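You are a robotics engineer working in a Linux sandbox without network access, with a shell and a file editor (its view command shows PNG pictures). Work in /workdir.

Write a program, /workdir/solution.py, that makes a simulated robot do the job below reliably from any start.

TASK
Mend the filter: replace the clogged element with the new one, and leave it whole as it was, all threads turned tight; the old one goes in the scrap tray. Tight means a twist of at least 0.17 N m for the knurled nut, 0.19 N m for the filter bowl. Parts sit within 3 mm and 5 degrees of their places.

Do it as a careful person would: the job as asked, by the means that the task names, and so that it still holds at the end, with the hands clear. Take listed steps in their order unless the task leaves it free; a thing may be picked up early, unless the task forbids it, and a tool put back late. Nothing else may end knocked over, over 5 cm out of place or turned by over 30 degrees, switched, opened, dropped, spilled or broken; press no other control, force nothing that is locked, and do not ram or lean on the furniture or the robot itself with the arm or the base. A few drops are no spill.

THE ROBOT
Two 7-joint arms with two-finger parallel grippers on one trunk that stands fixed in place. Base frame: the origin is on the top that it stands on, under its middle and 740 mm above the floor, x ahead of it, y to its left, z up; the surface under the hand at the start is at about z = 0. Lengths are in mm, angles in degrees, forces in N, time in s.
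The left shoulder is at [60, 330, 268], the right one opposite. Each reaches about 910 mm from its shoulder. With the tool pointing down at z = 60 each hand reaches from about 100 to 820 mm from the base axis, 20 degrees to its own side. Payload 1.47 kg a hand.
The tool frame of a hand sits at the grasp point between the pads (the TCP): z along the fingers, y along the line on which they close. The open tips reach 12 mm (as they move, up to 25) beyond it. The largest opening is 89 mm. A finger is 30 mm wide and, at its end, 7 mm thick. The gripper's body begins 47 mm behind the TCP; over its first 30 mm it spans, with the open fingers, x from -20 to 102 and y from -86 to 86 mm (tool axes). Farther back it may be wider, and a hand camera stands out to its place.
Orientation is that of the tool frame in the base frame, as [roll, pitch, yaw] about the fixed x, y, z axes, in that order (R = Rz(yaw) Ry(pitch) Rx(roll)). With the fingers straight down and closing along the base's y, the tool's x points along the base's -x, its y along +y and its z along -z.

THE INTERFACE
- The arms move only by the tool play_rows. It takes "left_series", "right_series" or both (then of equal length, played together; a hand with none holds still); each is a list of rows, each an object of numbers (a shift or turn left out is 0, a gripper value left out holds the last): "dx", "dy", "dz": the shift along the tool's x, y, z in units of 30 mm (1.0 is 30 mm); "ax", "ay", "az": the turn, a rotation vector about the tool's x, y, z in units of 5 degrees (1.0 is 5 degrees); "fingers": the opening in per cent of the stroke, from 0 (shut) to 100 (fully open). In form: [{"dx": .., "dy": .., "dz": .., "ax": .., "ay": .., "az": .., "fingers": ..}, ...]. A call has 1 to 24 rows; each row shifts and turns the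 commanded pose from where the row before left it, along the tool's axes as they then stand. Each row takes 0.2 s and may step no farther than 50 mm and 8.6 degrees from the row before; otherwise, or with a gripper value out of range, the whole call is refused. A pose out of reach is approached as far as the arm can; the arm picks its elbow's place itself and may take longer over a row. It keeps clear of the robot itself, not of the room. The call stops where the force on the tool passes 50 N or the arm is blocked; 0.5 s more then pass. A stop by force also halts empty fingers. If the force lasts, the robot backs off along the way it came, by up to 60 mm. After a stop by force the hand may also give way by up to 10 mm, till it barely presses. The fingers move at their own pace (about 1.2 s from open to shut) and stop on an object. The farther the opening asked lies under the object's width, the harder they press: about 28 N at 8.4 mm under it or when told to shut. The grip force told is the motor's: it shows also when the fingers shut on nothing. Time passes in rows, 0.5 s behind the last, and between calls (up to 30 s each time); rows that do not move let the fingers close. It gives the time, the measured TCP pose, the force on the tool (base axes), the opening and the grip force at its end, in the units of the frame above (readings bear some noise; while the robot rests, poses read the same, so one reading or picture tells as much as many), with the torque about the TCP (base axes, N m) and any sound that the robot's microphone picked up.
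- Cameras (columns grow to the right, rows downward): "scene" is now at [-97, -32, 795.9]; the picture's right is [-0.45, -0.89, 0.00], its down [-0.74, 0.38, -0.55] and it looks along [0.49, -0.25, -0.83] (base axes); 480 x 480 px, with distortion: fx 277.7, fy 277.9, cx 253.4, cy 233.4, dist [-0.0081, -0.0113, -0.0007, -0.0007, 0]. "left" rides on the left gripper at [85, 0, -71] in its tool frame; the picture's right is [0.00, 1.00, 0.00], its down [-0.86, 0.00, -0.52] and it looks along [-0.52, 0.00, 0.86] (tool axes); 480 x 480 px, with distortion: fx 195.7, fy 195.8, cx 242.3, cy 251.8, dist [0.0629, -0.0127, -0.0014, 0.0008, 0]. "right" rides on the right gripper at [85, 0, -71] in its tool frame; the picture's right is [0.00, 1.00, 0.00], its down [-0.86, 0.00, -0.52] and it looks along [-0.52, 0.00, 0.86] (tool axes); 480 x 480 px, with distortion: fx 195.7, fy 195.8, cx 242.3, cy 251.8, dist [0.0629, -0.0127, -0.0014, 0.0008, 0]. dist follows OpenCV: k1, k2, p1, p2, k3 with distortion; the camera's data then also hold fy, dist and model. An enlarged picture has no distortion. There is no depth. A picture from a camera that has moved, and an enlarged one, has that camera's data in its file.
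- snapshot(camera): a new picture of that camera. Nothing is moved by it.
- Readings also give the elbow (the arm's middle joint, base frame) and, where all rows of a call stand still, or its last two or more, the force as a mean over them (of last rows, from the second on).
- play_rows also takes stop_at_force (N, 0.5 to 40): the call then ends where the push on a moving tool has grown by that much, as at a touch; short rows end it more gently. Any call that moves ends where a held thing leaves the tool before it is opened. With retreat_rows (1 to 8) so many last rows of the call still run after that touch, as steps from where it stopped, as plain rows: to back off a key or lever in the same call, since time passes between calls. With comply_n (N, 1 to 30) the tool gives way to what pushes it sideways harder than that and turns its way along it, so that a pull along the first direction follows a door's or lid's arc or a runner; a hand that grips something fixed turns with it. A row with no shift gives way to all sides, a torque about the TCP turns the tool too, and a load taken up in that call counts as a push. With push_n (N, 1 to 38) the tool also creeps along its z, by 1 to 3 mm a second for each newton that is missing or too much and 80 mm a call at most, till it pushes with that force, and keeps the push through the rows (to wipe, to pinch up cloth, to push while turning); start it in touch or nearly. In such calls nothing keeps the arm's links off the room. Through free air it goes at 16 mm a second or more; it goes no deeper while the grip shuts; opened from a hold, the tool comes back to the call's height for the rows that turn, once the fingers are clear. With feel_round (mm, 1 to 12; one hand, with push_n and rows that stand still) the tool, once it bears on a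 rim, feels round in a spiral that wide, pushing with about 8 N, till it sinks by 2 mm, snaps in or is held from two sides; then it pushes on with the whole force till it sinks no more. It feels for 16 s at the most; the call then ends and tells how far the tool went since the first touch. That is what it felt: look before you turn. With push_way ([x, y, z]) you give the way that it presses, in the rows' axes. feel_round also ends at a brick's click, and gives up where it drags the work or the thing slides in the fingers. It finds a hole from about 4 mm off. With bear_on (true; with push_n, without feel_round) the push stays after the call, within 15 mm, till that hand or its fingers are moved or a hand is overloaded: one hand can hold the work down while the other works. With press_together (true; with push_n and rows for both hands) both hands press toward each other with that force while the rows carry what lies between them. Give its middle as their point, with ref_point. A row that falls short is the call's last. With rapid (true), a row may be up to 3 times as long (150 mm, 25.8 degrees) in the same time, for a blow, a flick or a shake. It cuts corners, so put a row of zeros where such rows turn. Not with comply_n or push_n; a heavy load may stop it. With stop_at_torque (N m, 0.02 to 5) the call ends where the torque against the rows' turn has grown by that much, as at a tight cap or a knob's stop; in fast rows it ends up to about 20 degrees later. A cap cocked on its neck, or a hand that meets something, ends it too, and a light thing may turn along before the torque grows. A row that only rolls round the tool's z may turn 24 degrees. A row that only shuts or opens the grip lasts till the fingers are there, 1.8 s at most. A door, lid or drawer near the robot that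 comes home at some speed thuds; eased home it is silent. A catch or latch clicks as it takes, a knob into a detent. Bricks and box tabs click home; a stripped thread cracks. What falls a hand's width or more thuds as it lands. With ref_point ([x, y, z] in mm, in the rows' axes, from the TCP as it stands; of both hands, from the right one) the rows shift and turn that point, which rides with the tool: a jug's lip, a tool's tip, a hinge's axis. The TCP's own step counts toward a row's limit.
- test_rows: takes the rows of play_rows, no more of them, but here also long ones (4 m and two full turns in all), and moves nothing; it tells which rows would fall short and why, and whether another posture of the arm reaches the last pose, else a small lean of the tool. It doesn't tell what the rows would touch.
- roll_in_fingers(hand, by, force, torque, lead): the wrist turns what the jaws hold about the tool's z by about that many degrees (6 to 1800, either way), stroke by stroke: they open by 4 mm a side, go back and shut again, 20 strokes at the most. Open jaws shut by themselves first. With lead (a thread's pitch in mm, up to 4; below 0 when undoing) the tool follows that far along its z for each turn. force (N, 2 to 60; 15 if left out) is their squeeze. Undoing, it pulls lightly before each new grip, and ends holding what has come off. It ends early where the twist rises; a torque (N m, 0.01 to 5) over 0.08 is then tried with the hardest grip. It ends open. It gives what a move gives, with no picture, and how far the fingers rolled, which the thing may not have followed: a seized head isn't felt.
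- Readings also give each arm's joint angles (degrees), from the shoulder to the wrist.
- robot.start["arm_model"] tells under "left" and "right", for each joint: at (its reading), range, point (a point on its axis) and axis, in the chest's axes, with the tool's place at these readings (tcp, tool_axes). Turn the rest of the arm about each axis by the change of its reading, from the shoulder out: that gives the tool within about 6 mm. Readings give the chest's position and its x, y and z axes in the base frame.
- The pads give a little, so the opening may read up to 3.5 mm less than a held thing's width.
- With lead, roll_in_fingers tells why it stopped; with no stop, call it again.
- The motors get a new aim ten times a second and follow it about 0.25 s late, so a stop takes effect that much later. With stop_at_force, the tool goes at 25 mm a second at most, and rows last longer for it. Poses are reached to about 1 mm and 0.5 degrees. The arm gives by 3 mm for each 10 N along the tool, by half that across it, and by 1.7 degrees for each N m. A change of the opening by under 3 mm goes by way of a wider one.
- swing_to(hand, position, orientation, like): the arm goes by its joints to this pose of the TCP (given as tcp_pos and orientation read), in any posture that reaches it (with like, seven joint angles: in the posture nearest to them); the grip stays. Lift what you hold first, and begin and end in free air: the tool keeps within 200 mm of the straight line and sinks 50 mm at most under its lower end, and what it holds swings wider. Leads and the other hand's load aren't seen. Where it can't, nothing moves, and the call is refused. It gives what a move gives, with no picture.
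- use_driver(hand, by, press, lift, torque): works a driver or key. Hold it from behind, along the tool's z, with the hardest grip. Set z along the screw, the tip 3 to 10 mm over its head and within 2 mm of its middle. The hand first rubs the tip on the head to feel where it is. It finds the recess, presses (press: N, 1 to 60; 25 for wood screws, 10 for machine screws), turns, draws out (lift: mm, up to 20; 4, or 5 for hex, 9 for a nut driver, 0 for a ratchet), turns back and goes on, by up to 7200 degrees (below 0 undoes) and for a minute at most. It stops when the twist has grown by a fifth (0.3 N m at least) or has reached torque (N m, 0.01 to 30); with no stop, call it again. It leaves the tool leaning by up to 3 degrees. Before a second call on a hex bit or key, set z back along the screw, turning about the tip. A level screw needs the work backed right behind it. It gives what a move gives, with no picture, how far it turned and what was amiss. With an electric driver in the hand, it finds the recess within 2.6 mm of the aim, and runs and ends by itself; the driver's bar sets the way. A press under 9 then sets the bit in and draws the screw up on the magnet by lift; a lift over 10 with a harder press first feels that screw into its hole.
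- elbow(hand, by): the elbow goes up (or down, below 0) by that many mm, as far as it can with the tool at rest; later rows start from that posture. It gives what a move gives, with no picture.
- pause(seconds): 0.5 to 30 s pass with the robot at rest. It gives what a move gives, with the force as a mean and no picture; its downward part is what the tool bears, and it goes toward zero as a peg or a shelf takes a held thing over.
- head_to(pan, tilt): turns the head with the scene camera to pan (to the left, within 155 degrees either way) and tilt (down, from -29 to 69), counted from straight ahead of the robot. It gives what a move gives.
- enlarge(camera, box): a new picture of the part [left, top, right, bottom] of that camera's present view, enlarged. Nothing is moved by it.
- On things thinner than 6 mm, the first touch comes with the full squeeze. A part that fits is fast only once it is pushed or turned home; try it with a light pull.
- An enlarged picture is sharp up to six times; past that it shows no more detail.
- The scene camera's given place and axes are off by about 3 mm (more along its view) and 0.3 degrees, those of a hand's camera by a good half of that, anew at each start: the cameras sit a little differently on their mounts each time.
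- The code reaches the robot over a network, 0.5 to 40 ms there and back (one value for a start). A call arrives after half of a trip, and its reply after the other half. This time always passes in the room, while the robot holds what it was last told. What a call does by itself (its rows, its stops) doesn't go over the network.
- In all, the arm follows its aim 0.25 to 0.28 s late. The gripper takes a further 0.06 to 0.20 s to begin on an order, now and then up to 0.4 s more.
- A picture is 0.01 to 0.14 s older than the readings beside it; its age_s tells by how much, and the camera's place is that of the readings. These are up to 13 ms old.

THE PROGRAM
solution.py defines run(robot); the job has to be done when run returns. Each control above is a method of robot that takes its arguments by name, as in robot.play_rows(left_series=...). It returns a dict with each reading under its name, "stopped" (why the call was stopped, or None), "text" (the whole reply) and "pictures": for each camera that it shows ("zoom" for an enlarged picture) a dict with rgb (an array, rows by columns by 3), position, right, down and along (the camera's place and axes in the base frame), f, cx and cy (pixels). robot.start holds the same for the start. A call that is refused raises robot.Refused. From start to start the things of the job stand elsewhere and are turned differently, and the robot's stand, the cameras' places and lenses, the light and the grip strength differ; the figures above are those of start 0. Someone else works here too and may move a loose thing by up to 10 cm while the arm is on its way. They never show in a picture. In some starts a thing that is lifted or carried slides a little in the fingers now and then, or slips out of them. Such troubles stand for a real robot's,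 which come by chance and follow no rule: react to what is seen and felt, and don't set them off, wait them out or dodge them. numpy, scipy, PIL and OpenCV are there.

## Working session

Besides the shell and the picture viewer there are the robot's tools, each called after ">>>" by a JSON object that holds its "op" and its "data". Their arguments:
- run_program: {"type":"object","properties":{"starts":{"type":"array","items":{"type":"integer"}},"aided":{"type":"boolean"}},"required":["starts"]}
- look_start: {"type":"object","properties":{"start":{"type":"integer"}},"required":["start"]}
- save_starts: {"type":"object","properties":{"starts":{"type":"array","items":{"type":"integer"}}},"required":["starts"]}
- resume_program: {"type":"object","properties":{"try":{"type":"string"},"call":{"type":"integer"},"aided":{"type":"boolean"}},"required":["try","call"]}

Start 0 reads:
time_s: 0.0
left_tcp_pos: [391.7, -6.2, 393.5]
left_orientation: [-180.0, 0.0, 180.0]
left_contact_force: [0.4, -0.6, 0.5]
left_wrist_torque: [0.01, 0.0, 0.0]
left_opening: 88.6
left_finger_force: 0.1
left_joint angles: [38.8, 0.3, 6.6, 89.3, 0.0, 90.3, -134.6]
left_elbow: [98.8, 293.2, 561.1]
right_tcp_pos: [327.8, -458.4, 394.1]
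right_orientation: [180.0, 0.0, -180.0]
right_contact_force: [0.2, -0.7, 0.4]
right_wrist_torque: [0.02, -0.03, -0.04]
right_opening: 88.8
right_finger_force: 0.1
right_joint angles: [-48.4, -34.7, 14.6, 119.3, 8.3, 94.4, 144.4]
right_elbow: [-15.7, -227.7, 539.8]
chest position: [-0.1, 0.1, 267.9]
chest axes: [[1.0, 0.0, 0.0], [0.0, 1.0, 0.0], [0.0, 0.0, 1.0]]
head pan, tilt: [-26.9, 56.4]
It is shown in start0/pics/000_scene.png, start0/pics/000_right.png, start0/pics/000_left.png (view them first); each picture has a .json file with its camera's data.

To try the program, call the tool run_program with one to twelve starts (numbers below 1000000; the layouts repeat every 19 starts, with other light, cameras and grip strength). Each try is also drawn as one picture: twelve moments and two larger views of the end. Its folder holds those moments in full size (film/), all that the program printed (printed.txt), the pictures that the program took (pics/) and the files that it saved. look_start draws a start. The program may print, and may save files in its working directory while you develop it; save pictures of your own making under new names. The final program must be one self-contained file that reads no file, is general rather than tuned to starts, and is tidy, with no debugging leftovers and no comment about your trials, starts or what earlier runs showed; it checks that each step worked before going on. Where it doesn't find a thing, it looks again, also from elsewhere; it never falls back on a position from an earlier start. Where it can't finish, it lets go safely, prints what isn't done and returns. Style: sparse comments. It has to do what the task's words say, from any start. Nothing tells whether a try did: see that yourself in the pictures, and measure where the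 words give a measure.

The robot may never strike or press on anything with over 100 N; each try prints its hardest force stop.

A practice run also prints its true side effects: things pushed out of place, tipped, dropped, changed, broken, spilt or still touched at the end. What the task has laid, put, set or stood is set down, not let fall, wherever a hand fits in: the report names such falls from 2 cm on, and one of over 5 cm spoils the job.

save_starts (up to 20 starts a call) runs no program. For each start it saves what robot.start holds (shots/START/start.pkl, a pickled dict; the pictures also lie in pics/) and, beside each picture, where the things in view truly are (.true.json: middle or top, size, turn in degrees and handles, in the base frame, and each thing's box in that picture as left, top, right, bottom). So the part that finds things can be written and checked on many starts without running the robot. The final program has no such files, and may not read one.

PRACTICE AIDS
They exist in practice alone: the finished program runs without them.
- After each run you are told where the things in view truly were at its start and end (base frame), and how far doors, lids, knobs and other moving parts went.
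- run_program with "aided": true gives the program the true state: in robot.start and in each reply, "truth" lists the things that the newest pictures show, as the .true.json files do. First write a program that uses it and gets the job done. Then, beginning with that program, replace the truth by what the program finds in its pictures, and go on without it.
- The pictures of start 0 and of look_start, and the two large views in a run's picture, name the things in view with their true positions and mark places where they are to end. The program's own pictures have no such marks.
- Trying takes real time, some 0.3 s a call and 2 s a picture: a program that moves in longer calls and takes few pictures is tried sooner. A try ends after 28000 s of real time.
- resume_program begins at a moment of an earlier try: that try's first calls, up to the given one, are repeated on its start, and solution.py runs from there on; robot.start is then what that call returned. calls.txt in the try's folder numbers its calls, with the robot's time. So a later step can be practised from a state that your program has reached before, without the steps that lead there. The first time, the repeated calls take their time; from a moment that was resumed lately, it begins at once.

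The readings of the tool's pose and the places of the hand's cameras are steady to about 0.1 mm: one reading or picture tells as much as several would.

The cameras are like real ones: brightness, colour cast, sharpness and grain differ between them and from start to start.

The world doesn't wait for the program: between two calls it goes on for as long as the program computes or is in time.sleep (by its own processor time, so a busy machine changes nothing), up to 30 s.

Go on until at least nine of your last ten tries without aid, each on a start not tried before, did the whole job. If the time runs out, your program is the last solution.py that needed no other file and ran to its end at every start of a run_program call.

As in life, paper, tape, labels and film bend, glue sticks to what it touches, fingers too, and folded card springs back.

```bash
cd /workdir; ls -laR . | head -50; cat start0/pics/*.json; nproc; python3 -V
```

```text
.:
total 16
drwxr-xr-x  4 agent agent 4096 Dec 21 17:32 .
drwxr-xr-x 22 root  root  4096 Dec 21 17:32 ..
drwxr-xr-x  2 agent agent 4096 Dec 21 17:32 pics
drwxr-xr-x  3 agent agent 4096 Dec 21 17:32 start0

./pics:
total 8
drwxr-xr-x 2 agent agent 4096 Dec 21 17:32 .
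drwxr-xr-x 4 agent agent 4096 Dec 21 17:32 ..

./start0:
total 12
drwxr-xr-x 3 agent agent 4096 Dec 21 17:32 .
drwxr-xr-x 4 agent agent 4096 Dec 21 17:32 ..
drwxr-xr-x 2 agent agent 4096 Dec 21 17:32 pics

./start0/pics:
total 840
drwxr-xr-x 2 agent agent   4096 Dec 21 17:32 .
drwxr-xr-x 3 agent agent   4096 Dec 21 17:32 ..
-rw-r--r-- 1 agent agent    268 Jan  1  1970 000_left.json
-rw-r--r-- 1 agent agent 271598 Jan  1  1970 000_left.png
-rw-r--r-- 1 agent agent    273 Jan  1  1970 000_right.json
-rw-r--r-- 1 agent agent 262607 Jan  1  1970 000_right.png
-rw-r--r-- 1 agent agent    276 Jan  1  1970 000_scene.json
-rw-r--r-- 1 agent agent 295923 Jan  1  1970 000_scene.png
{"position": [307.3, -6.5, 464.6], "right": [0.0005, 1.0, -0.0002], "down": [0.8554, -0.0004, 0.518], "along": [0.518, -0.0004, -0.8554], "f": 195.7, "cx": 242.3, "cy": 251.8, "fy": 195.8, "dist": [0.0629, -0.0127, -0.0014, 0.0008, 0], "model": "radial", "age_s": 0.1}{"position": [242.7, -458.1, 464.4], "right": [0.0007, 1.0, 0.0002], "down": [0.8552, -0.0007, 0.5182], "along": [0.5182, -0.0003, -0.8552], "f": 195.7, "cx": 242.3, "cy": 251.8, "fy": 195.8, "dist": [0.0629, -0.0127, -0.0014, 0.0008, 0], "model": "radial", "age_s": 0.078}{"position": [-97.0, -32.0, 795.9], "right": [-0.453, -0.8915, 0.0], "down": [-0.7423, 0.3771, -0.5539], "along": [0.4938, -0.2509, -0.8326], "f": 277.7, "cx": 253.4, "cy": 233.4, "fy": 277.9, "dist": [-0.0081, -0.0113, -0.0007, -0.0007, 0], "model": "radial", "age_s": 0.077}2
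Python 3.13.15
```

View /workdir/start0/pics/000_scene.png

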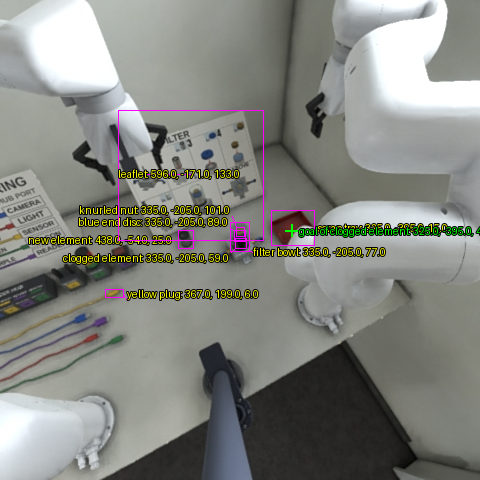

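View /workdir/start0/pics/000_right.png

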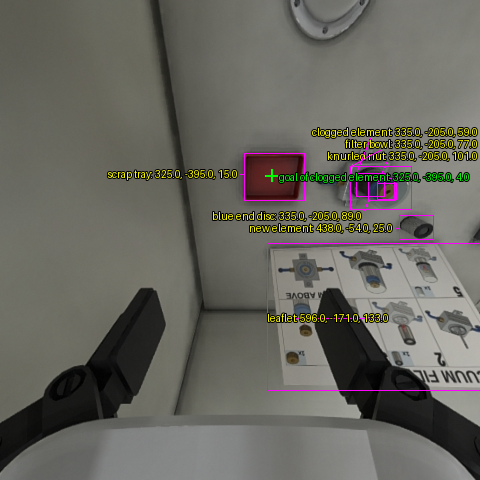

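View /workdir/start0/pics/000_left.png

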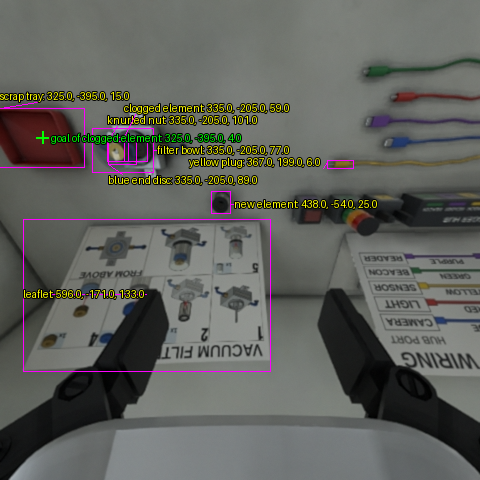

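>>> {"op": "save_starts", "data": {"starts": [0,1,2,3,4,5,6,7,8,9,10,11,12,13,14,15,16,17,18]}}

```text
shots/0: start.pkl, pics/000_scene.true.json, pics/000_right.true.json, pics/000_left.true.json
shots/1: start.pkl, pics/000_scene.true.json, pics/000_right.true.json, pics/000_left.true.json
shots/2: start.pkl, pics/000_scene.true.json, pics/000_right.true.json, pics/000_left.true.json
shots/3: start.pkl, pics/000_scene.true.json, pics/000_right.true.json, pics/000_left.true.json
shots/4: start.pkl, pics/000_scene.true.json, pics/000_right.true.json, pics/000_left.true.json
shots/5: start.pkl, pics/000_scene.true.json, pics/000_right.true.json, pics/000_left.true.json
shots/6: start.pkl, pics/000_scene.true.json, pics/000_right.true.json, pics/000_left.true.json
shots/7: start.pkl, pics/000_scene.true.json, pics/000_right.true.json, pics/000_left.true.json
shots/8: start.pkl, pics/000_scene.true.json, pics/000_right.true.json, pics/000_left.true.json
shots/9: start.pkl, pics/000_scene.true.json, pics/000_right.true.json, pics/000_left.true.json
shots/10: start.pkl, pics/000_scene.true.json, pics/000_right.true.json, pics/000_left.true.json
shots/11: start.pkl, pics/000_scene.true.json, pics/000_right.true.json, pics/000_left.true.json
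shots/12: start.pkl, pics/000_scene.true.json, pics/000_right.true.json, pics/000_left.true.json
shots/13: start.pkl, pics/000_scene.true.json, pics/000_right.true.json, pics/000_left.true.json
shots/14: start.pkl, pics/000_scene.true.json, pics/000_right.true.json, pics/000_left.true.json
shots/15: start.pkl, pics/000_scene.true.json, pics/000_right.true.json, pics/000_left.true.json
shots/16: start.pkl, pics/000_scene.true.json, pics/000_right.true.json, pics/000_left.true.json
shots/17: start.pkl, pics/000_scene.true.json, pics/000_right.true.json, pics/000_left.true.json
shots/18: start.pkl, pics/000_scene.true.json, pics/000_right.true.json, pics/000_left.true.json
```

```bash
cd /workdir; ls shots/0 shots/0/pics; cat shots/0/pics/*.true.json; python3 -c "
import pickle
d=pickle.load(open('shots/0/start.pkl','rb'))
for k,v in d.items():
    if k=='pictures':
        for c,p in v.items(): print(c,{a:(b if a!='rgb' else b.shape) for a,b in p.items()})
    else: print(k,repr(v))
"
```

```text
shots/0:
pics
start.pkl

shots/0/pics:
000_left.json
000_left.png
000_left.true.json
000_right.json
000_right.png
000_right.true.json
000_scene.json
000_scene.png
000_scene.true.json
{"time_s": 0.0, "things": [{"name": "new element", "centre": [438.0, -54.0, 25.0], "size": [36.0, 36.0, 50.0], "yaw": 176.0, "tilt": 0, "foot_top_z": [0.0, 50.0], "box": [211, 191, 230, 213]}, {"name": "blue end disc", "centre": [335.0, -205.0, 89.0], "size": [37.0, 37.0, 9.0], "yaw": -90.0, "tilt": 0, "foot_top_z": [84.0, 93.0], "box": [108, 137, 136, 164]}, {"name": "knurled nut", "centre": [335.0, -205.0, 101.0], "size": [25.0, 25.0, 15.0], "yaw": -90.0, "tilt": 0, "foot_top_z": [93.0, 108.0], "box": [107, 141, 128, 161]}, {"name": "filter bowl", "centre": [335.0, -205.0, 77.0], "size": [58.0, 58.0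, 86.0], "yaw": -90.0, "tilt": 0, "foot_top_z": [34.0, 120.0], "box": [92, 128, 153, 172]}, {"name": "clogged element", "centre": [335.0, -205.0, 59.0], "size": [36.0, 36.0, 50.0], "yaw": -90.0, "tilt": 0, "foot_top_z": [34.0, 84.0], "box": [124, 137, 147, 161]}, {"name": "scrap tray", "top": [325.0, -395.0, 4.0], "size": [112.0, 82.0], "yaw": -90.0}, {"name": "scrap tray", "centre": [325.0, -395.0, 15.0], "size": [120.0, 90.0, 30.0], "yaw": -90.0, "tilt": 0, "foot_top_z": [0.0, 30.0], "box": [-10, 108, 84, 167]}, {"name": "leaflet", "centre": [596.0, -171.0, 133.0], "size": [420.0, 193.0, 265.0], "yaw": -88.0, "tilt": 0, "foot_top_z": [0.0, 265.0], "box": [23, 219, 270, 371]}, {"name": "yellow plug", "centre": [367.0, 199.0, 6.0], "size": [13.0, 13.0, 52.0], "yaw": -180.0, "tilt": 90, "foot_top_z": [-1.0, 14.0], "box": [327, 160, 353, 168]}]}{"time_s": 0.0, "things": [{"name": "new element", "centre": [438.0, -54.0, 25.0], "size": [36.0, 36.0, 50.0], "yaw": 176.0, "tilt": 0, "foot_top_z": [0.0, 50.0], "box": [399, 215, 433, 239]}, {"name": "blue end disc", "centre": [335.0, -205.0, 89.0], "size": [37.0, 37.0, 9.0], "yaw": -90.0, "tilt": 0, "foot_top_z": [84.0, 93.0], "box": [368, 178, 394, 200]}, {"name": "knurled nut", "centre": [335.0, -205.0, 101.0], "size": [25.0, 25.0, 15.0], "yaw": -90.0, "tilt": 0, "foot_top_z": [93.0, 108.0], "box": [377, 183, 396, 199]}, {"name": "filter bowl", "centre": [335.0, -205.0, 77.0], "size": [58.0, 58.0, 86.0], "yaw": -90.0, "tilt": 0, "foot_top_z": [34.0, 120.0], "box": [350, 166, 411, 209]}, {"name": "clogged element", "centre": [335.0, -205.0, 59.0], "size": [36.0, 36.0, 50.0], "yaw": -90.0, "tilt": 0, "foot_top_z": [34.0, 84.0], "box": [356, 173, 384, 196]}, {"name": "scrap tray", "top": [325.0, -395.0, 4.0], "size": [112.0, 82.0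], "yaw": -90.0}, {"name": "scrap tray", "centre": [325.0, -395.0, 15.0], "size": [120.0, 90.0, 30.0], "yaw": -90.0, "tilt": 0, "foot_top_z": [0.0, 30.0], "box": [244, 153, 304, 200]}, {"name": "leaflet", "centre": [596.0, -171.0, 133.0], "size": [420.0, 193.0, 265.0], "yaw": -88.0, "tilt": 0, "foot_top_z": [0.0, 265.0], "box": [267, 243, 496, 390]}, {"name": "yellow plug", "centre": [367.0, 199.0, 6.0], "size": [13.0, 13.0, 52.0], "yaw": -180.0, "tilt": 90, "foot_top_z": [-1.0, 14.0]}]}{"time_s": 0.0, "things": [{"name": "new element", "centre": [438.0, -54.0, 25.0], "size": [36.0, 36.0, 50.0], "yaw": 176.0, "tilt": 0, "foot_top_z": [0.0, 50.0], "box": [178, 230, 193, 248]}, {"name": "blue end disc", "centre": [335.0, -205.0, 89.0], "size": [37.0, 37.0, 9.0], "yaw": -90.0, "tilt": 0, "foot_top_z": [84.0, 93.0], "box": [234, 230, 245, 241]}, {"name": "knurled nut", "centre": [335.0, -205.0, 101.0], "size": [25.0, 25.0, 15.0], "yaw": -90.0, "tilt": 0, "foot_top_z": [93.0, 108.0], "box": [236, 227, 244, 236]}, {"name": "filter bowl", "centre": [335.0, -205.0, 77.0], "size": [58.0, 58.0, 86.0], "yaw": -90.0, "tilt": 0, "foot_top_z": [34.0, 120.0], "box": [230, 222, 249, 251]}, {"name": "clogged element", "centre": [335.0, -205.0, 59.0], "size": [36.0, 36.0, 50.0], "yaw": -90.0, "tilt": 0, "foot_top_z": [34.0, 84.0], "box": [235, 238, 246, 248]}, {"name": "scrap tray", "top": [325.0, -395.0, 4.0], "size": [112.0, 82.0], "yaw": -90.0}, {"name": "scrap tray", "centre": [325.0, -395.0, 15.0], "size": [120.0, 90.0, 30.0], "yaw": -90.0, "tilt": 0, "foot_top_z": [0.0, 30.0], "box": [271, 210, 314, 245]}, {"name": "leaflet", "centre": [596.0, -171.0, 133.0], "size": [420.0, 193.0, 265.0], "yaw": -88.0, "tilt": 0, "foot_top_z": [0.0, 265.0], "box": [118, 110, 263, 240]}, {"name": "yellow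 plug", "centre": [367.0, 199.0, 6.0], "size": [13.0, 13.0, 52.0], "yaw": -180.0, "tilt": 90, "foot_top_z": [-1.0, 14.0], "box": [105, 289, 123, 297]}]}stopped None
text 'time_s: 0.0\nleft_tcp_pos: [391.7, -6.2, 393.5]\nleft_orientation: [-180.0, 0.0, 180.0]\nleft_contact_force: [0.4, -0.6, 0.5]\nleft_wrist_torque: [0.01, 0.0, 0.0]\nleft_opening: 88.6\nleft_finger_force: 0.1\nleft_joint angles: [38.8, 0.3, 6.6, 89.3, 0.0, 90.3, -134.6]\nleft_elbow: [98.8, 293.2, 561.1]\nright_tcp_pos: [327.8, -458.4, 394.1]\nright_orientation: [180.0, 0.0, -180.0]\nright_contact_force: [0.2, -0.7, 0.4]\nright_wrist_torque: [0.02, -0.03, -0.04]\nright_opening: 88.8\nright_finger_force: 0.1\nright_joint angles: [-48.4, -34.7, 14.6, 119.3, 8.3, 94.4, 144.4]\nright_elbow: [-15.7, -227.7, 539.8]\nchest position: [-0.1, 0.1, 267.9]\nchest axes: [[1.0, 0.0, 0.0], [0.0, 1.0, 0.0], [0.0, 0.0, 1.0]]\nhead pan, tilt: [-26.9, 56.4]'
time_s 0.0
left_tcp_pos [391.7, -6.2, 393.5]
left_orientation [-180.0, 0.0, 180.0]
left_contact_force [0.4, -0.6, 0.5]
left_wrist_torque [0.01, 0.0, 0.0]
left_opening 88.6
left_finger_force 0.1
left_joint angles [38.8, 0.3, 6.6, 89.3, 0.0, 90.3, -134.6]
left_elbow [98.8, 293.2, 561.1]
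right_tcp_pos [327.8, -458.4, 394.1]
right_orientation [180.0, 0.0, -180.0]
right_contact_force [0.2, -0.7, 0.4]
right_wrist_torque [0.02, -0.03, -0.04]
right_opening 88.8
right_finger_force 0.1
right_joint angles [-48.4, -34.7, 14.6, 119.3, 8.3, 94.4, 144.4]
right_elbow [-15.7, -227.7, 539.8]
chest position [-0.1, 0.1, 267.9]
chest axes [[1.0, 0.0, 0.0], [0.0, 1.0, 0.0], [0.0, 0.0, 1.0]]
head pan, tilt [-26.9, 56.4]
scene {'position': array([-97. , -32. , 795.9]), 'right': array([-0.453 , -0.8915,  0.    ]), 'down': array([-0.7423,  0.3771, -0.5539]), 'along': array([ 0.4938, -0.2509, -0.8326]), 'f': 277.7, 'cx': 253.4, 'cy': 233.4, 'fy': 277.9, 'dist': array([-0.0081, -0.0113, -0.0007, -0.0007,  0.    ]), 'model': 'radial', 'age_s': 0.077, 'rgb': (480, 480, 3)}
right {'position': array([ 242.7, -458.1,  464.4]), 'right': array([7.e-04, 1.e+00, 2.e-04]), 'down': array([ 8.552e-01, -7.000e-04,  5.182e-01]), 'along': array([ 5.182e-01, -3.000e-04, -8.552e-01]), 'f': 195.7, 'cx': 242.3, 'cy': 251.8, 'fy': 195.8, 'dist': array([ 0.0629, -0.0127, -0.0014,  0.0008,  0.    ]), 'model': 'radial', 'age_s': 0.078, 'rgb': (480, 480, 3)}
left {'position': array([307.3,  -6.5, 464.6]), 'right': array([ 5.e-04,  1.e+00, -2.e-04]), 'down': array([ 8.554e-01, -4.000e-04,  5.180e-01]), 'along': array([ 5.180e-01, -4.000e-04, -8.554e-01]), 'f': 195.7, 'cx': 242.3, 'cy': 251.8, 'fy': 195.8, 'dist': array([ 0.0629, -0.0127, -0.0014,  0.0008,  0.    ]), 'model': 'radial', 'age_s': 0.1, 'rgb': (480, 480, 3)}
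arm_model {'left': {'at': [38.84, 0.33, 6.58, 89.34, -0.04, 90.34, -134.57], 'range': [[-175.0, 175.0], [-116.0, 118.0], [-175.0, 175.0], [-3.0, 181.0], [-175.0, 175.0], [-95.0, 178.0], [-175.0, 175.0]], 'point': [[60.0, 330.0, 0.0], [60.0, 330.0, 0.0], [61.3, 329.0, 293.0], [98.1, 291.6, 292.7], [338.2, 47.9, 372.2], [338.2, 47.9, 372.2], [391.6, -6.2, 275.2]], 'axis': [[0.0, 0.0, -1.0], [0.6272, 0.7789, 0.0], [-0.0044, 0.0036, -1.0], [0.7123, 0.7018, -0.0007], [-0.7018, 0.7123, -0.0059], [0.7123, 0.7018, 0.0], [0.0, 0.0, 1.0]], 'slides': [False, False, False, False, False, False, False], 'tcp': [391.6, -6.2, 125.4], 'tool_axes': [[-1.0, -0.0001, 0.0], [-0.0001, 1.0, 0.0], [0.0, 0.0, -1.0]]}, 'right': {'at': [-48.36, -34.67, 14.6, 119.3, 8.27, 94.45, 144.38], 'range': [[-175.0, 175.0], [-116.0, 118.0], [-175.0, 175.0], [-3.0, 181.0], [-175.0, 175.0], [-95.0, 178.0], [-175.0, 175.0]], 'point': [[60.0, -330.0, 0.0], [60.0, -330.0, 0.0], [-50.7, -205.4, 241.0], [-13.1, -227.9, 269.9], [266.1, -414.3, 373.0], [266.1, -414.3, 373.0], [327.9, -458.5, 276.0]], 'axis': [[0.0, 0.0, 1.0], [0.7474, 0.6644, 0.0], [-0.3779, 0.4251, 0.8225], [0.5855, 0.7979, -0.1434], [0.8104, -0.5807, 0.0776], [0.5825, 0.8129, 0.0001], [0.0, 0.0001, -1.0]], 'slides': [False, False, False, False, False, False, False], 'tcp': [327.9, -458.5, 126.2], 'tool_axes': [[-1.0, 0.0001, 0.0], [0.0001, 1.0, 0.0001], [0.0, 0.0001, -1.0]]}}
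```

```bash
cd /workdir; cat > truths.py <<'E'
import json,pickle,glob
for s in range(19):
    d=pickle.load(open(f'shots/{s}/start.pkl','rb'))
    th={}
    for f in glob.glob(f'shots/{s}/pics/*.true.json'):
        for t in json.load(open(f))['things']:
            if 'centre' in t: th[t['name']]=t
    print(s,'L',d['left_tcp_pos'],'R',d['right_tcp_pos'],d['head pan, tilt'])
    for n,t in th.items(): print('    ',n,t['centre'],t['size'],t['yaw'],t['tilt'])
E
python3 truths.py
python3 -c "
from PIL import Image
for c in ['scene','left','right']:
    W=Image.new('RGB',(480*4,480*3))
    for s in range(12):
        W.paste(Image.open(f'shots/{s}/pics/000_{c}.png'),(480*(s%4),480*(s//4)))
    W.save(f'pics/all_{c}.png')
"
```

```text
0 L [391.7, -6.2, 393.5] R [327.8, -458.4, 394.1] [-26.9, 56.4]
     new element [438.0, -54.0, 25.0] [36.0, 36.0, 50.0] 176.0 0
     blue end disc [335.0, -205.0, 89.0] [37.0, 37.0, 9.0] -90.0 0
     knurled nut [335.0, -205.0, 101.0] [25.0, 25.0, 15.0] -90.0 0
     filter bowl [335.0, -205.0, 77.0] [58.0, 58.0, 86.0] -90.0 0
     clogged element [335.0, -205.0, 59.0] [36.0, 36.0, 50.0] -90.0 0
     scrap tray [325.0, -395.0, 15.0] [120.0, 90.0, 30.0] -90.0 0
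     leaflet [596.0, -171.0, 133.0] [420.0, 193.0, 265.0] -88.0 0
     yellow plug [367.0, 199.0, 6.0] [13.0, 13.0, 52.0] -180.0 90
1 L [384.2, -75.0, 324.2] R [262.3, -381.4, 316.3] [-26.2, 64.2]
     new element [114.0, -228.0, 25.0] [36.0, 36.0, 50.0] 170.0 0
     blue end disc [285.0, -155.0, 89.0] [37.0, 37.0, 9.0] -90.0 0
     knurled nut [285.0, -155.0, 101.0] [25.0, 25.0, 15.0] -90.0 0
     filter bowl [285.0, -155.0, 77.0] [58.0, 58.0, 86.0] -90.0 0
     clogged element [285.0, -155.0, 59.0] [36.0, 36.0, 50.0] -90.0 0
     leaflet [469.0, -246.0, 133.0] [420.0, 193.0, 265.0] -98.0 0
     scrap tray [275.0, -345.0, 15.0] [120.0, 90.0, 30.0] -90.0 0
2 L [462.5, -12.5, 358.1] R [306.5, -436.4, 354.4] [-33.5, 64.1]
     new element [88.0, -164.0, 25.0] [36.0, 36.0, 50.0] 98.0 0
     blue end disc [285.0, -155.0, 89.0] [37.0, 37.0, 9.0] -90.0 0
     knurled nut [285.0, -155.0, 101.0] [25.0, 25.0, 15.0] -90.0 0
     filter bowl [285.0, -155.0, 77.0] [58.0, 58.0, 86.0] -90.0 0
     clogged element [285.0, -155.0, 59.0] [36.0, 36.0, 50.0] -90.0 0
     leaflet [506.0, -111.0, 133.0] [420.0, 193.0, 265.0] -97.0 0
     scrap tray [275.0, -345.0, 15.0] [120.0, 90.0, 30.0] -90.0 0
3 L [391.1, -19.3, 388.1] R [301.3, -441.2, 394.1] [-36.5, 61.3]
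     new element [192.0, -163.0, 25.0] [36.0, 36.0, 50.0] 160.0 0
     blue end disc [335.0, -205.0, 89.0] [37.0, 37.0, 9.0] -90.0 0
     knurled nut [335.0, -205.0, 101.0] [25.0, 25.0, 15.0] -90.0 0
     filter bowl [335.0, -205.0, 77.0] [58.0, 58.0, 86.0] -90.0 0
     clogged element [335.0, -205.0, 59.0] [36.0, 36.0, 50.0] -90.0 0
     leaflet [571.0, -177.0, 133.0] [420.0, 193.0, 265.0] -82.0 0
     scrap tray [325.0, -395.0, 15.0] [120.0, 90.0, 30.0] -90.0 0
     yellow plug [367.0, 199.0, 6.0] [13.0, 13.0, 52.0] -180.0 90
4 L [319.5, -25.4, 400.0] R [313.4, -445.5, 302.5] [-33.1, 53.0]
     new element [264.0, -64.0, 25.0] [36.0, 36.0, 50.0] -146.0 0
     blue end disc [335.0, -205.0, 89.0] [37.0, 37.0, 9.0] -90.0 0
     knurled nut [335.0, -205.0, 101.0] [25.0, 25.0, 15.0] -90.0 0
     filter bowl [335.0, -205.0, 77.0] [58.0, 58.0, 86.0] -90.0 0
     clogged element [335.0, -205.0, 59.0] [36.0, 36.0, 50.0] -90.0 0
     scrap tray [325.0, -395.0, 15.0] [120.0, 90.0, 30.0] -90.0 0
     leaflet [511.0, -258.0, 133.0] [420.0, 193.0, 265.0] -88.0 0
5 L [386.1, -65.0, 320.6] R [250.7, -389.3, 388.2] [-25.5, 61.7]
     new element [192.0, -104.0, 25.0] [36.0, 36.0, 50.0] -103.0 0
     blue end disc [285.0, -155.0, 89.0] [37.0, 37.0, 9.0] -90.0 0
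     knurled nut [285.0, -155.0, 101.0] [25.0, 25.0, 15.0] -90.0 0
     filter bowl [285.0, -155.0, 77.0] [58.0, 58.0, 86.0] -90.0 0
     clogged element [285.0, -155.0, 59.0] [36.0, 36.0, 50.0] -90.0 0
     leaflet [516.0, -230.0, 133.0] [420.0, 193.0, 265.0] -102.0 0
     scrap tray [275.0, -345.0, 15.0] [120.0, 90.0, 30.0] -90.0 0
     yellow plug [317.0, 249.0, 6.0] [13.0, 13.0, 52.0] -180.0 90
6 L [319.3, -25.8, 381.1] R [349.4, -483.7, 371.9] [-26.1, 60.5]
     new element [278.0, -61.0, 25.0] [36.0, 36.0, 50.0] -157.0 0
     blue end disc [335.0, -205.0, 89.0] [37.0, 37.0, 9.0] -90.0 0
     knurled nut [335.0, -205.0, 101.0] [25.0, 25.0, 15.0] -90.0 0
     filter bowl [335.0, -205.0, 77.0] [58.0, 58.0, 86.0] -90.0 0
     clogged element [335.0, -205.0, 59.0] [36.0, 36.0, 50.0] -90.0 0
     scrap tray [325.0, -395.0, 15.0] [120.0, 90.0, 30.0] -90.0 0
     leaflet [511.0, -239.0, 133.0] [420.0, 193.0, 265.0] -88.0 0
     yellow plug [367.0, 199.0, 6.0] [13.0, 13.0, 52.0] -180.0 90
7 L [317.0, -47.3, 405.2] R [292.0, -358.6, 329.9] [-19.8, 60.1]
     new element [343.0, -74.0, 25.0] [36.0, 36.0, 50.0] -64.0 0
     blue end disc [285.0, -155.0, 89.0] [37.0, 37.0, 9.0] -90.0 0
     knurled nut [285.0, -155.0, 101.0] [25.0, 25.0, 15.0] -90.0 0
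     filter bowl [285.0, -155.0, 77.0] [58.0, 58.0, 86.0] -90.0 0
     clogged element [285.0, -155.0, 59.0] [36.0, 36.0, 50.0] -90.0 0
     scrap tray [275.0, -345.0, 15.0] [120.0, 90.0, 30.0] -90.0 0
     leaflet [532.0, -282.0, 133.0] [420.0, 193.0, 265.0] -96.0 0
8 L [461.6, -32.7, 316.3] R [297.9, -354.5, 295.6] [-22.3, 58.2]
     new element [376.0, -77.0, 25.0] [36.0, 36.0, 50.0] 7.0 0
     blue end disc [335.0, -155.0, 89.0] [37.0, 37.0, 9.0] -90.0 0
     knurled nut [335.0, -155.0, 101.0] [25.0, 25.0, 15.0] -90.0 0
     filter bowl [335.0, -155.0, 77.0] [58.0, 58.0, 86.0] -90.0 0
     clogged element [335.0, -155.0, 59.0] [36.0, 36.0, 50.0] -90.0 0
     leaflet [577.0, -97.0, 133.0] [420.0, 193.0, 265.0] -89.0 0
     scrap tray [325.0, -345.0, 15.0] [120.0, 90.0, 30.0] -90.0 0
     yellow plug [367.0, 249.0, 6.0] [13.0, 13.0, 52.0] -180.0 90
9 L [319.0, -30.4, 405.2] R [329.5, -469.4, 335.8] [-45.5, 54.2]
     new element [188.0, -321.0, 25.0] [36.0, 36.0, 50.0] -176.0 0
     blue end disc [335.0, -205.0, 89.0] [37.0, 37.0, 9.0] -90.0 0
     knurled nut [335.0, -205.0, 101.0] [25.0, 25.0, 15.0] -90.0 0
     filter bowl [335.0, -205.0, 77.0] [58.0, 58.0, 86.0] -90.0 0
     clogged element [335.0, -205.0, 59.0] [36.0, 36.0, 50.0] -90.0 0
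     scrap tray [325.0, -395.0, 15.0] [120.0, 90.0, 30.0] -90.0 0
     leaflet [586.0, -303.0, 133.0] [420.0, 193.0, 265.0] -86.0 0
10 L [391.0, -26.5, 392.1] R [389.3, -428.9, 305.6] [-34.1, 59.3]
     new element [191.0, 5.0, 25.0] [36.0, 36.0, 50.0] -139.0 0
     blue end disc [285.0, -155.0, 89.0] [37.0, 37.0, 9.0] -90.0 0
     knurled nut [285.0, -155.0, 101.0] [25.0, 25.0, 15.0] -90.0 0
     filter bowl [285.0, -155.0, 77.0] [58.0, 58.0, 86.0] -90.0 0
     clogged element [285.0, -155.0, 59.0] [36.0, 36.0, 50.0] -90.0 0
     scrap tray [275.0, -345.0, 15.0] [120.0, 90.0, 30.0] -90.0 0
     leaflet [540.0, -142.0, 133.0] [420.0, 193.0, 265.0] -92.0 0
11 L [462.6, -6.3, 332.6] R [269.1, -376.6, 343.6] [-32.2, 61.3]
     new element [173.0, -205.0, 25.0] [36.0, 36.0, 50.0] 127.0 0
     blue end disc [285.0, -105.0, 89.0] [37.0, 37.0, 9.0] -90.0 0
     knurled nut [285.0, -105.0, 101.0] [25.0, 25.0, 15.0] -90.0 0
     filter bowl [285.0, -105.0, 77.0] [58.0, 58.0, 86.0] -90.0 0
     clogged element [285.0, -105.0, 59.0] [36.0, 36.0, 50.0] -90.0 0
     leaflet [522.0, -10.0, 133.0] [420.0, 193.0, 265.0] -75.0 0
     scrap tray [275.0, -295.0, 15.0] [120.0, 90.0, 30.0] -90.0 0
12 L [387.3, -57.7, 330.0] R [382.3, -409.5, 339.6] [-30.3, 57.8]
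     new element [311.0, -62.0, 25.0] [36.0, 36.0, 50.0] 92.0 0
     blue end disc [335.0, -305.0, 89.0] [37.0, 37.0, 9.0] -90.0 0
     knurled nut [335.0, -305.0, 101.0] [25.0, 25.0, 15.0] -90.0 0
     filter bowl [335.0, -305.0, 77.0] [58.0, 58.0, 86.0] -90.0 0
     clogged element [335.0, -305.0, 59.0] [36.0, 36.0, 50.0] -90.0 0
     leaflet [555.0, -328.0, 133.0] [420.0, 193.0, 265.0] -77.0 0
     scrap tray [325.0, -495.0, 15.0] [120.0, 90.0, 30.0] -90.0 0
     yellow plug [367.0, 99.0, 6.0] [13.0, 13.0, 52.0] -180.0 90
     purple plug [296.0, 151.0, 7.0] [17.0, 13.0, 47.0] -180.0 90
     green plug [227.0, 121.0, 6.0] [13.0, 13.0, 48.0] 180.0 90
     blue plug [331.0, 199.0, 7.0] [17.0, 13.0, 51.0] -180.0 90
     red plug [262.0, 181.0, 6.0] [13.0, 13.0, 48.0] 180.0 90
13 L [318.7, -33.3, 393.7] R [274.8, -372.5, 347.3] [-28.9, 60.0]
     new element [174.0, -181.0, 25.0] [36.0, 36.0, 50.0] -166.0 0
     blue end disc [285.0, -155.0, 89.0] [37.0, 37.0, 9.0] -90.0 0
     knurled nut [285.0, -155.0, 101.0] [25.0, 25.0, 15.0] -90.0 0
     filter bowl [285.0, -155.0, 77.0] [58.0, 58.0, 86.0] -90.0 0
     clogged element [285.0, -155.0, 59.0] [36.0, 36.0, 50.0] -90.0 0
     scrap tray [275.0, -345.0, 15.0] [120.0, 90.0, 30.0] -90.0 0
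     leaflet [515.0, -187.0, 133.0] [420.0, 193.0, 265.0] -104.0 0
14 L [390.9, -24.6, 363.6] R [250.9, -388.9, 345.6] [-32.8, 58.7]
     new element [360.0, -105.0, 25.0] [36.0, 36.0, 50.0] 48.0 0
     blue end disc [335.0, -205.0, 89.0] [37.0, 37.0, 9.0] -90.0 0
     knurled nut [335.0, -205.0, 101.0] [25.0, 25.0, 15.0] -90.0 0
     filter bowl [335.0, -205.0, 77.0] [58.0, 58.0, 86.0] -90.0 0
     clogged element [335.0, -205.0, 59.0] [36.0, 36.0, 50.0] -90.0 0
     scrap tray [325.0, -395.0, 15.0] [120.0, 90.0, 30.0] -90.0 0
     leaflet [551.0, -261.0, 133.0] [420.0, 193.0, 265.0] -92.0 0
     yellow plug [367.0, 199.0, 6.0] [13.0, 13.0, 52.0] -180.0 90
15 L [462.7, -12.8, 364.7] R [318.5, -428.8, 379.6] [-31.8, 60.4]
     new element [222.0, -243.0, 25.0] [36.0, 36.0, 50.0] 54.0 0
     blue end disc [285.0, -155.0, 89.0] [37.0, 37.0, 9.0] -90.0 0
     knurled nut [285.0, -155.0, 101.0] [25.0, 25.0, 15.0] -90.0 0
     filter bowl [285.0, -155.0, 77.0] [58.0, 58.0, 86.0] -90.0 0
     clogged element [285.0, -155.0, 59.0] [36.0, 36.0, 50.0] -90.0 0
     leaflet [491.0, -113.0, 133.0] [420.0, 193.0, 265.0] -99.0 0
     scrap tray [275.0, -345.0, 15.0] [120.0, 90.0, 30.0] -90.0 0
16 L [318.7, -33.5, 405.3] R [403.0, -449.1, 405.2] [-24.5, 62.2]
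     new element [240.0, -38.0, 25.0] [36.0, 36.0, 50.0] -85.0 0
     blue end disc [285.0, -155.0, 89.0] [37.0, 37.0, 9.0] -90.0 0
     knurled nut [285.0, -155.0, 101.0] [25.0, 25.0, 15.0] -90.0 0
     filter bowl [285.0, -155.0, 77.0] [58.0, 58.0, 86.0] -90.0 0
     clogged element [285.0, -155.0, 59.0] [36.0, 36.0, 50.0] -90.0 0
     leaflet [529.0, -76.0, 133.0] [420.0, 193.0, 265.0] -94.0 0
     scrap tray [275.0, -345.0, 15.0] [120.0, 90.0, 30.0] -90.0 0
17 L [384.0, -77.1, 363.2] R [368.5, -407.2, 365.6] [-29.2, 58.9]
     new element [220.0, -292.0, 25.0] [36.0, 36.0, 50.0] 179.0 0
     blue end disc [335.0, -205.0, 89.0] [37.0, 37.0, 9.0] -90.0 0
     knurled nut [335.0, -205.0, 101.0] [25.0, 25.0, 15.0] -90.0 0
     filter bowl [335.0, -205.0, 77.0] [58.0, 58.0, 86.0] -90.0 0
     clogged element [335.0, -205.0, 59.0] [36.0, 36.0, 50.0] -90.0 0
     leaflet [537.0, -231.0, 133.0] [420.0, 193.0, 265.0] -90.0 0
     scrap tray [325.0, -395.0, 15.0] [120.0, 90.0, 30.0] -90.0 0
18 L [315.7, -54.5, 372.5] R [326.9, -422.3, 393.1] [-20.9, 64.7]
     new element [107.0, -35.0, 25.0] [36.0, 36.0, 50.0] 30.0 0
     blue end disc [235.0, -155.0, 89.0] [37.0, 37.0, 9.0] -90.0 0
     knurled nut [235.0, -155.0, 101.0] [25.0, 25.0, 15.0] -90.0 0
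     filter bowl [235.0, -155.0, 77.0] [58.0, 58.0, 86.0] -90.0 0
     clogged element [235.0, -155.0, 59.0] [36.0, 36.0, 50.0] -90.0 0
     leaflet [453.0, -253.0, 133.0] [420.0, 193.0, 265.0] -79.0 0
     scrap tray [225.0, -345.0, 15.0] [120.0, 90.0, 30.0] -90.0 0
```

View /workdir/pics/all_scene.png

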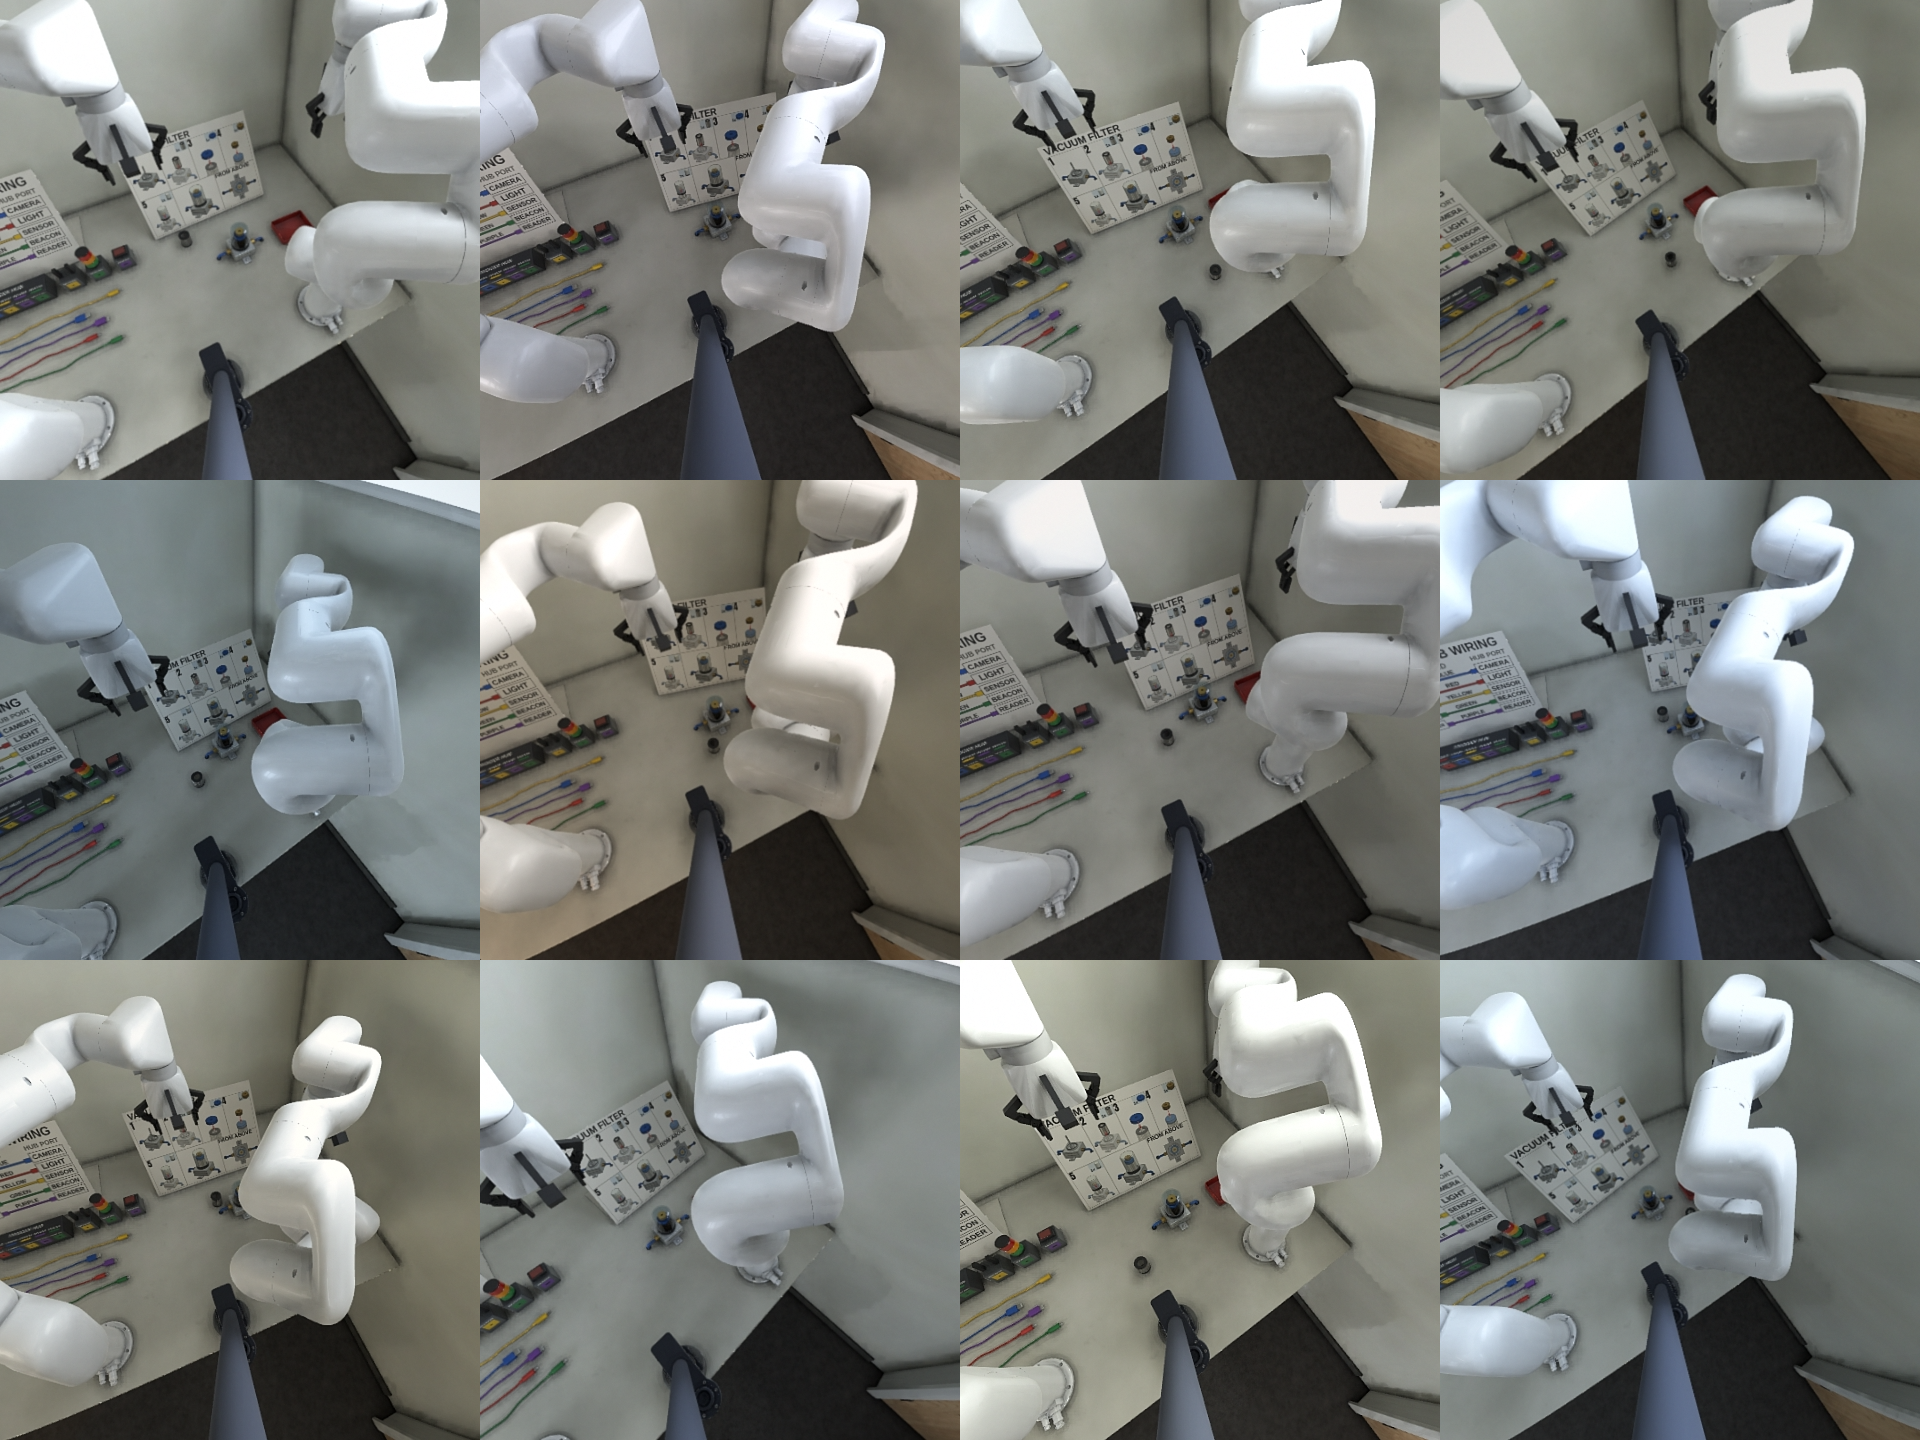

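```bash
cd /workdir; cat > solution.py <<'E'
import numpy as np, pickle
from scipy.spatial.transform import Rotation as Rot
from PIL import Image

def pose(r,h):
    return np.array(r[h+'_tcp_pos'],float), Rot.from_euler('xyz',r[h+'_orientation'],degrees=True)

def run(robot):
    st={'r':robot.start}
    def move(h,p,R,fing=None):
        p0,R0=pose(st['r'],h)
        p=np.array(p,float)
        rv=(R0.inv()*R).as_rotvec(degrees=True)
        n=int(max(1,np.ceil(np.linalg.norm(p-p0)/35),np.ceil(np.linalg.norm(rv)/8)))
        rows=[]
        for i in range(n):
            Ri=R0*Rot.from_rotvec(rv*i/n,degrees=True)
            d=Ri.inv().apply((p-p0)/n)/30
            a=rv/n/5
            rows.append(dict(dx=d[0],dy=d[1],dz=d[2],ax=a[0],ay=a[1],az=a[2]))
        for i in range(0,n,24):
            st['r']=robot.play_rows(**{h+'_series':rows[i:i+24]})
        print(st['r']['text']); print(st['r'].keys(), st['r']['pictures'].keys())
    k=[0]
    def save(r,name):
        for c,p in r['pictures'].items():
            Image.fromarray(p['rgb']).save(f'{name}_{c}.png')
            print(name,c,{a:(b if a!='rgb' else b.shape) for a,b in p.items()})
    D=Rot.from_euler('xyz',[180,0,180],degrees=True)
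    save(robot.enlarge(camera='scene',box=[120,100,270,250]),'leaf')
    save(robot.enlarge(camera='left',box=[20,150,280,410]),'leafl')
    save(robot.enlarge(camera='left',box=[60,210,180,330]),'leafl2')
    save(robot.enlarge(camera='left',box=[150,210,270,330]),'leafl3')
    save(robot.enlarge(camera='scene',box=[200,200,280,280]),'filt')
    move('left',[350,200,393],D)
    move('right',[335,-205,300],D)
    save(robot.snapshot(camera='right'),'a')
    move('right',[335,-205,170],D)
    save(robot.snapshot(camera='right'),'b')
    save(robot.enlarge(camera='right',box=[160,120,320,280]),'bz')
    move('right',[270,-205,170],D*Rot.from_euler('y',-20,degrees=True))
    save(robot.snapshot(camera='right'),'c')
    save(robot.enlarge(camera='right',box=[140,140,340,340]),'cz')
    save(robot.enlarge(camera='scene',box=[120,100,270,250]),'leaf2')
E
```

```text
(no output)
```

>>> {"op": "run_program", "data": {"starts": [0], "aided": true}}

```text
start 0: the program ran to its end; ended at 8 s after 15 calls; force stops 0; side effects: none; picture: runs/002_start0/film.png
truly, at the start (base frame, mm): new element middle [438.0, -54.0, 25.0], turned 176.0 degrees; blue end disc middle [335.0, -205.0, 89.0], turned -90.0 degrees; knurled nut middle [335.0, -205.0, 101.0], turned -90.0 degrees; filter bowl middle [335.0, -205.0, 77.0], turned -90.0 degrees; clogged element middle [335.0, -205.0, 59.0], turned -90.0 degrees; scrap tray top [325.0, -395.0, 4.0], turned -90.0 degrees; scrap tray middle [325.0, -395.0, 15.0], turned -90.0 degrees; leaflet middle [596.0, -171.0, 133.0], turned -88.0 degrees; yellow plug middle [367.0, 199.0, 6.0], turned -180.0 degrees
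truly, at the end (base frame, mm): new element middle [438.0, -54.0, 25.0], turned 176.0 degrees; blue end disc middle [335.0, -205.0, 89.0], turned -90.0 degrees; knurled nut middle [335.0, -205.0, 101.0], turned -90.0 degrees; filter bowl middle [335.0, -205.0, 77.0], turned -90.0 degrees; clogged element middle [335.0, -205.0, 59.0], turned -90.0 degrees; scrap tray top [325.0, -395.0, 4.0], turned -90.0 degrees; scrap tray middle [325.0, -395.0, 15.0], turned -90.0 degrees; leaflet middle [596.0, -171.0, 133.0], turned -88.0 degrees; yellow plug middle [367.0, 199.0, 6.0], turned -180.0 degrees; purple plug middle [296.0, 251.0, 7.0], turned -180.0 degrees; blue plug middle [331.0, 299.0, 7.0], turned -180.0 degrees; red plug middle [262.0, 281.0, 6.0], turned 180.0 degrees; green plug middle [227.0, 221.0, 6.0], turned 180.0 degrees
 0.5161,  0.0065, -0.8565]), 'f': 593.7, 'cx': 246.9, 'cy': 391.7, 'age_s': 0.073, 'rgb': (480, 480, 3)}
time_s: 8.1
left_tcp_pos: [349.2, 200.1, 393.0]
left_orientation: [180.0, 0.0, 180.0]
left_contact_force: [0.9, 0.5, 0.3]
left_wrist_torque: [0.01, 0.01, 0.0]
left_opening: 88.6
left_finger_force: 0.0
left_joint angles: [31.7, -29.6, -5.2, 117.2, -2.6, 92.3, -152.9]
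left_elbow: [-21.4, 388.3, 548.6]
right_tcp_pos: [279.0, -205.7, 170.6]
right_orientation: [-180.0, 17.8, -180.0]
right_contact_force: [-0.1, 0.0, 0.9]
right_wrist_torque: [0.01, 0.0, 0.0]
right_opening: 88.8
right_finger_force: 0.1
right_joint angles: [-15.6, -89.0, 52.2, 170.0, 54.9, 77.5, 172.1]
right_elbow: [-212.4, -213.7, 307.6]
right hand out of reach, approached as far as the arm can: row 3 (row 3: the arm would meet the robot's body; short by 8.0 mm and 3.0 degrees)
right joints allow a turn about the tool's z of: [10.0, -360.0]
chest position: [-0.1, 0.1, 267.9]
chest axes: [[1.0, 0.0, 0.0], [0.0, 1.0, 0.0], [0.0, 0.0, 1.0]]
head pan, tilt: [-26.9, 56.4]
dict_keys(['stopped', 'text', 'time_s', 'left_tcp_pos', 'left_orientation', 'left_contact_force', 'left_wrist_torque', 'left_opening', 'left_finger_force', 'left_joint angles', 'left_elbow', 'right_tcp_pos', 'right_orientation', 'right_contact_force', 'right_wrist_torque', 'right_opening', 'right_finger_force', 'right_joint angles', 'right_elbow', 'right hand out of reach, approached as far as the arm can', "right joints allow a turn about the tool's z of", 'chest position', 'chest axes', 'head pan, tilt', 'truth', 'pictures']) dict_keys([])
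c right {'position': array([ 176.1, -205.3,  211.4]), 'right': array([-2.e-04,  1.e+00,  2.e-04]), 'down': array([6.561e-01, 1.000e-04, 7.546e-01]), 'along': array([ 7.546e-01,  3.000e-04, -6.561e-01]), 'f': 195.7, 'cx': 242.3, 'cy': 251.8, 'fy': 195.8, 'dist': array([ 0.0629, -0.0127, -0.0014,  0.0008,  0.    ]), 'model': 'radial', 'age_s': 0.087, 'rgb': (480, 480, 3)}
cz zoom {'position': array([ 176.3, -205.3,  211.3]), 'right': array([1.e-04, 1.e+00, 1.e-03]), 'down': array([ 0.6554, -0.0008,  0.7552]), 'along': array([ 7.552e-01,  6.000e-04, -6.554e-01]), 'f': 476.8, 'cx': 245.6, 'cy': 266.9, 'age_s': 0.078, 'rgb': (480, 480, 3)}
leaf2 zoom {'position': array([-97. , -32. , 795.9]), 'right': array([-0.453 , -0.8915,  0.    ]), 'down': array([-0.7423,  0.3771, -0.5539]), 'along': array([ 0.4938, -0.2509, -0.8326]), 'f': 884.6, 'cx': 426.7, 'cy': 426.7, 'age_s': 0.099, 'rgb': (480, 480, 3)}
```

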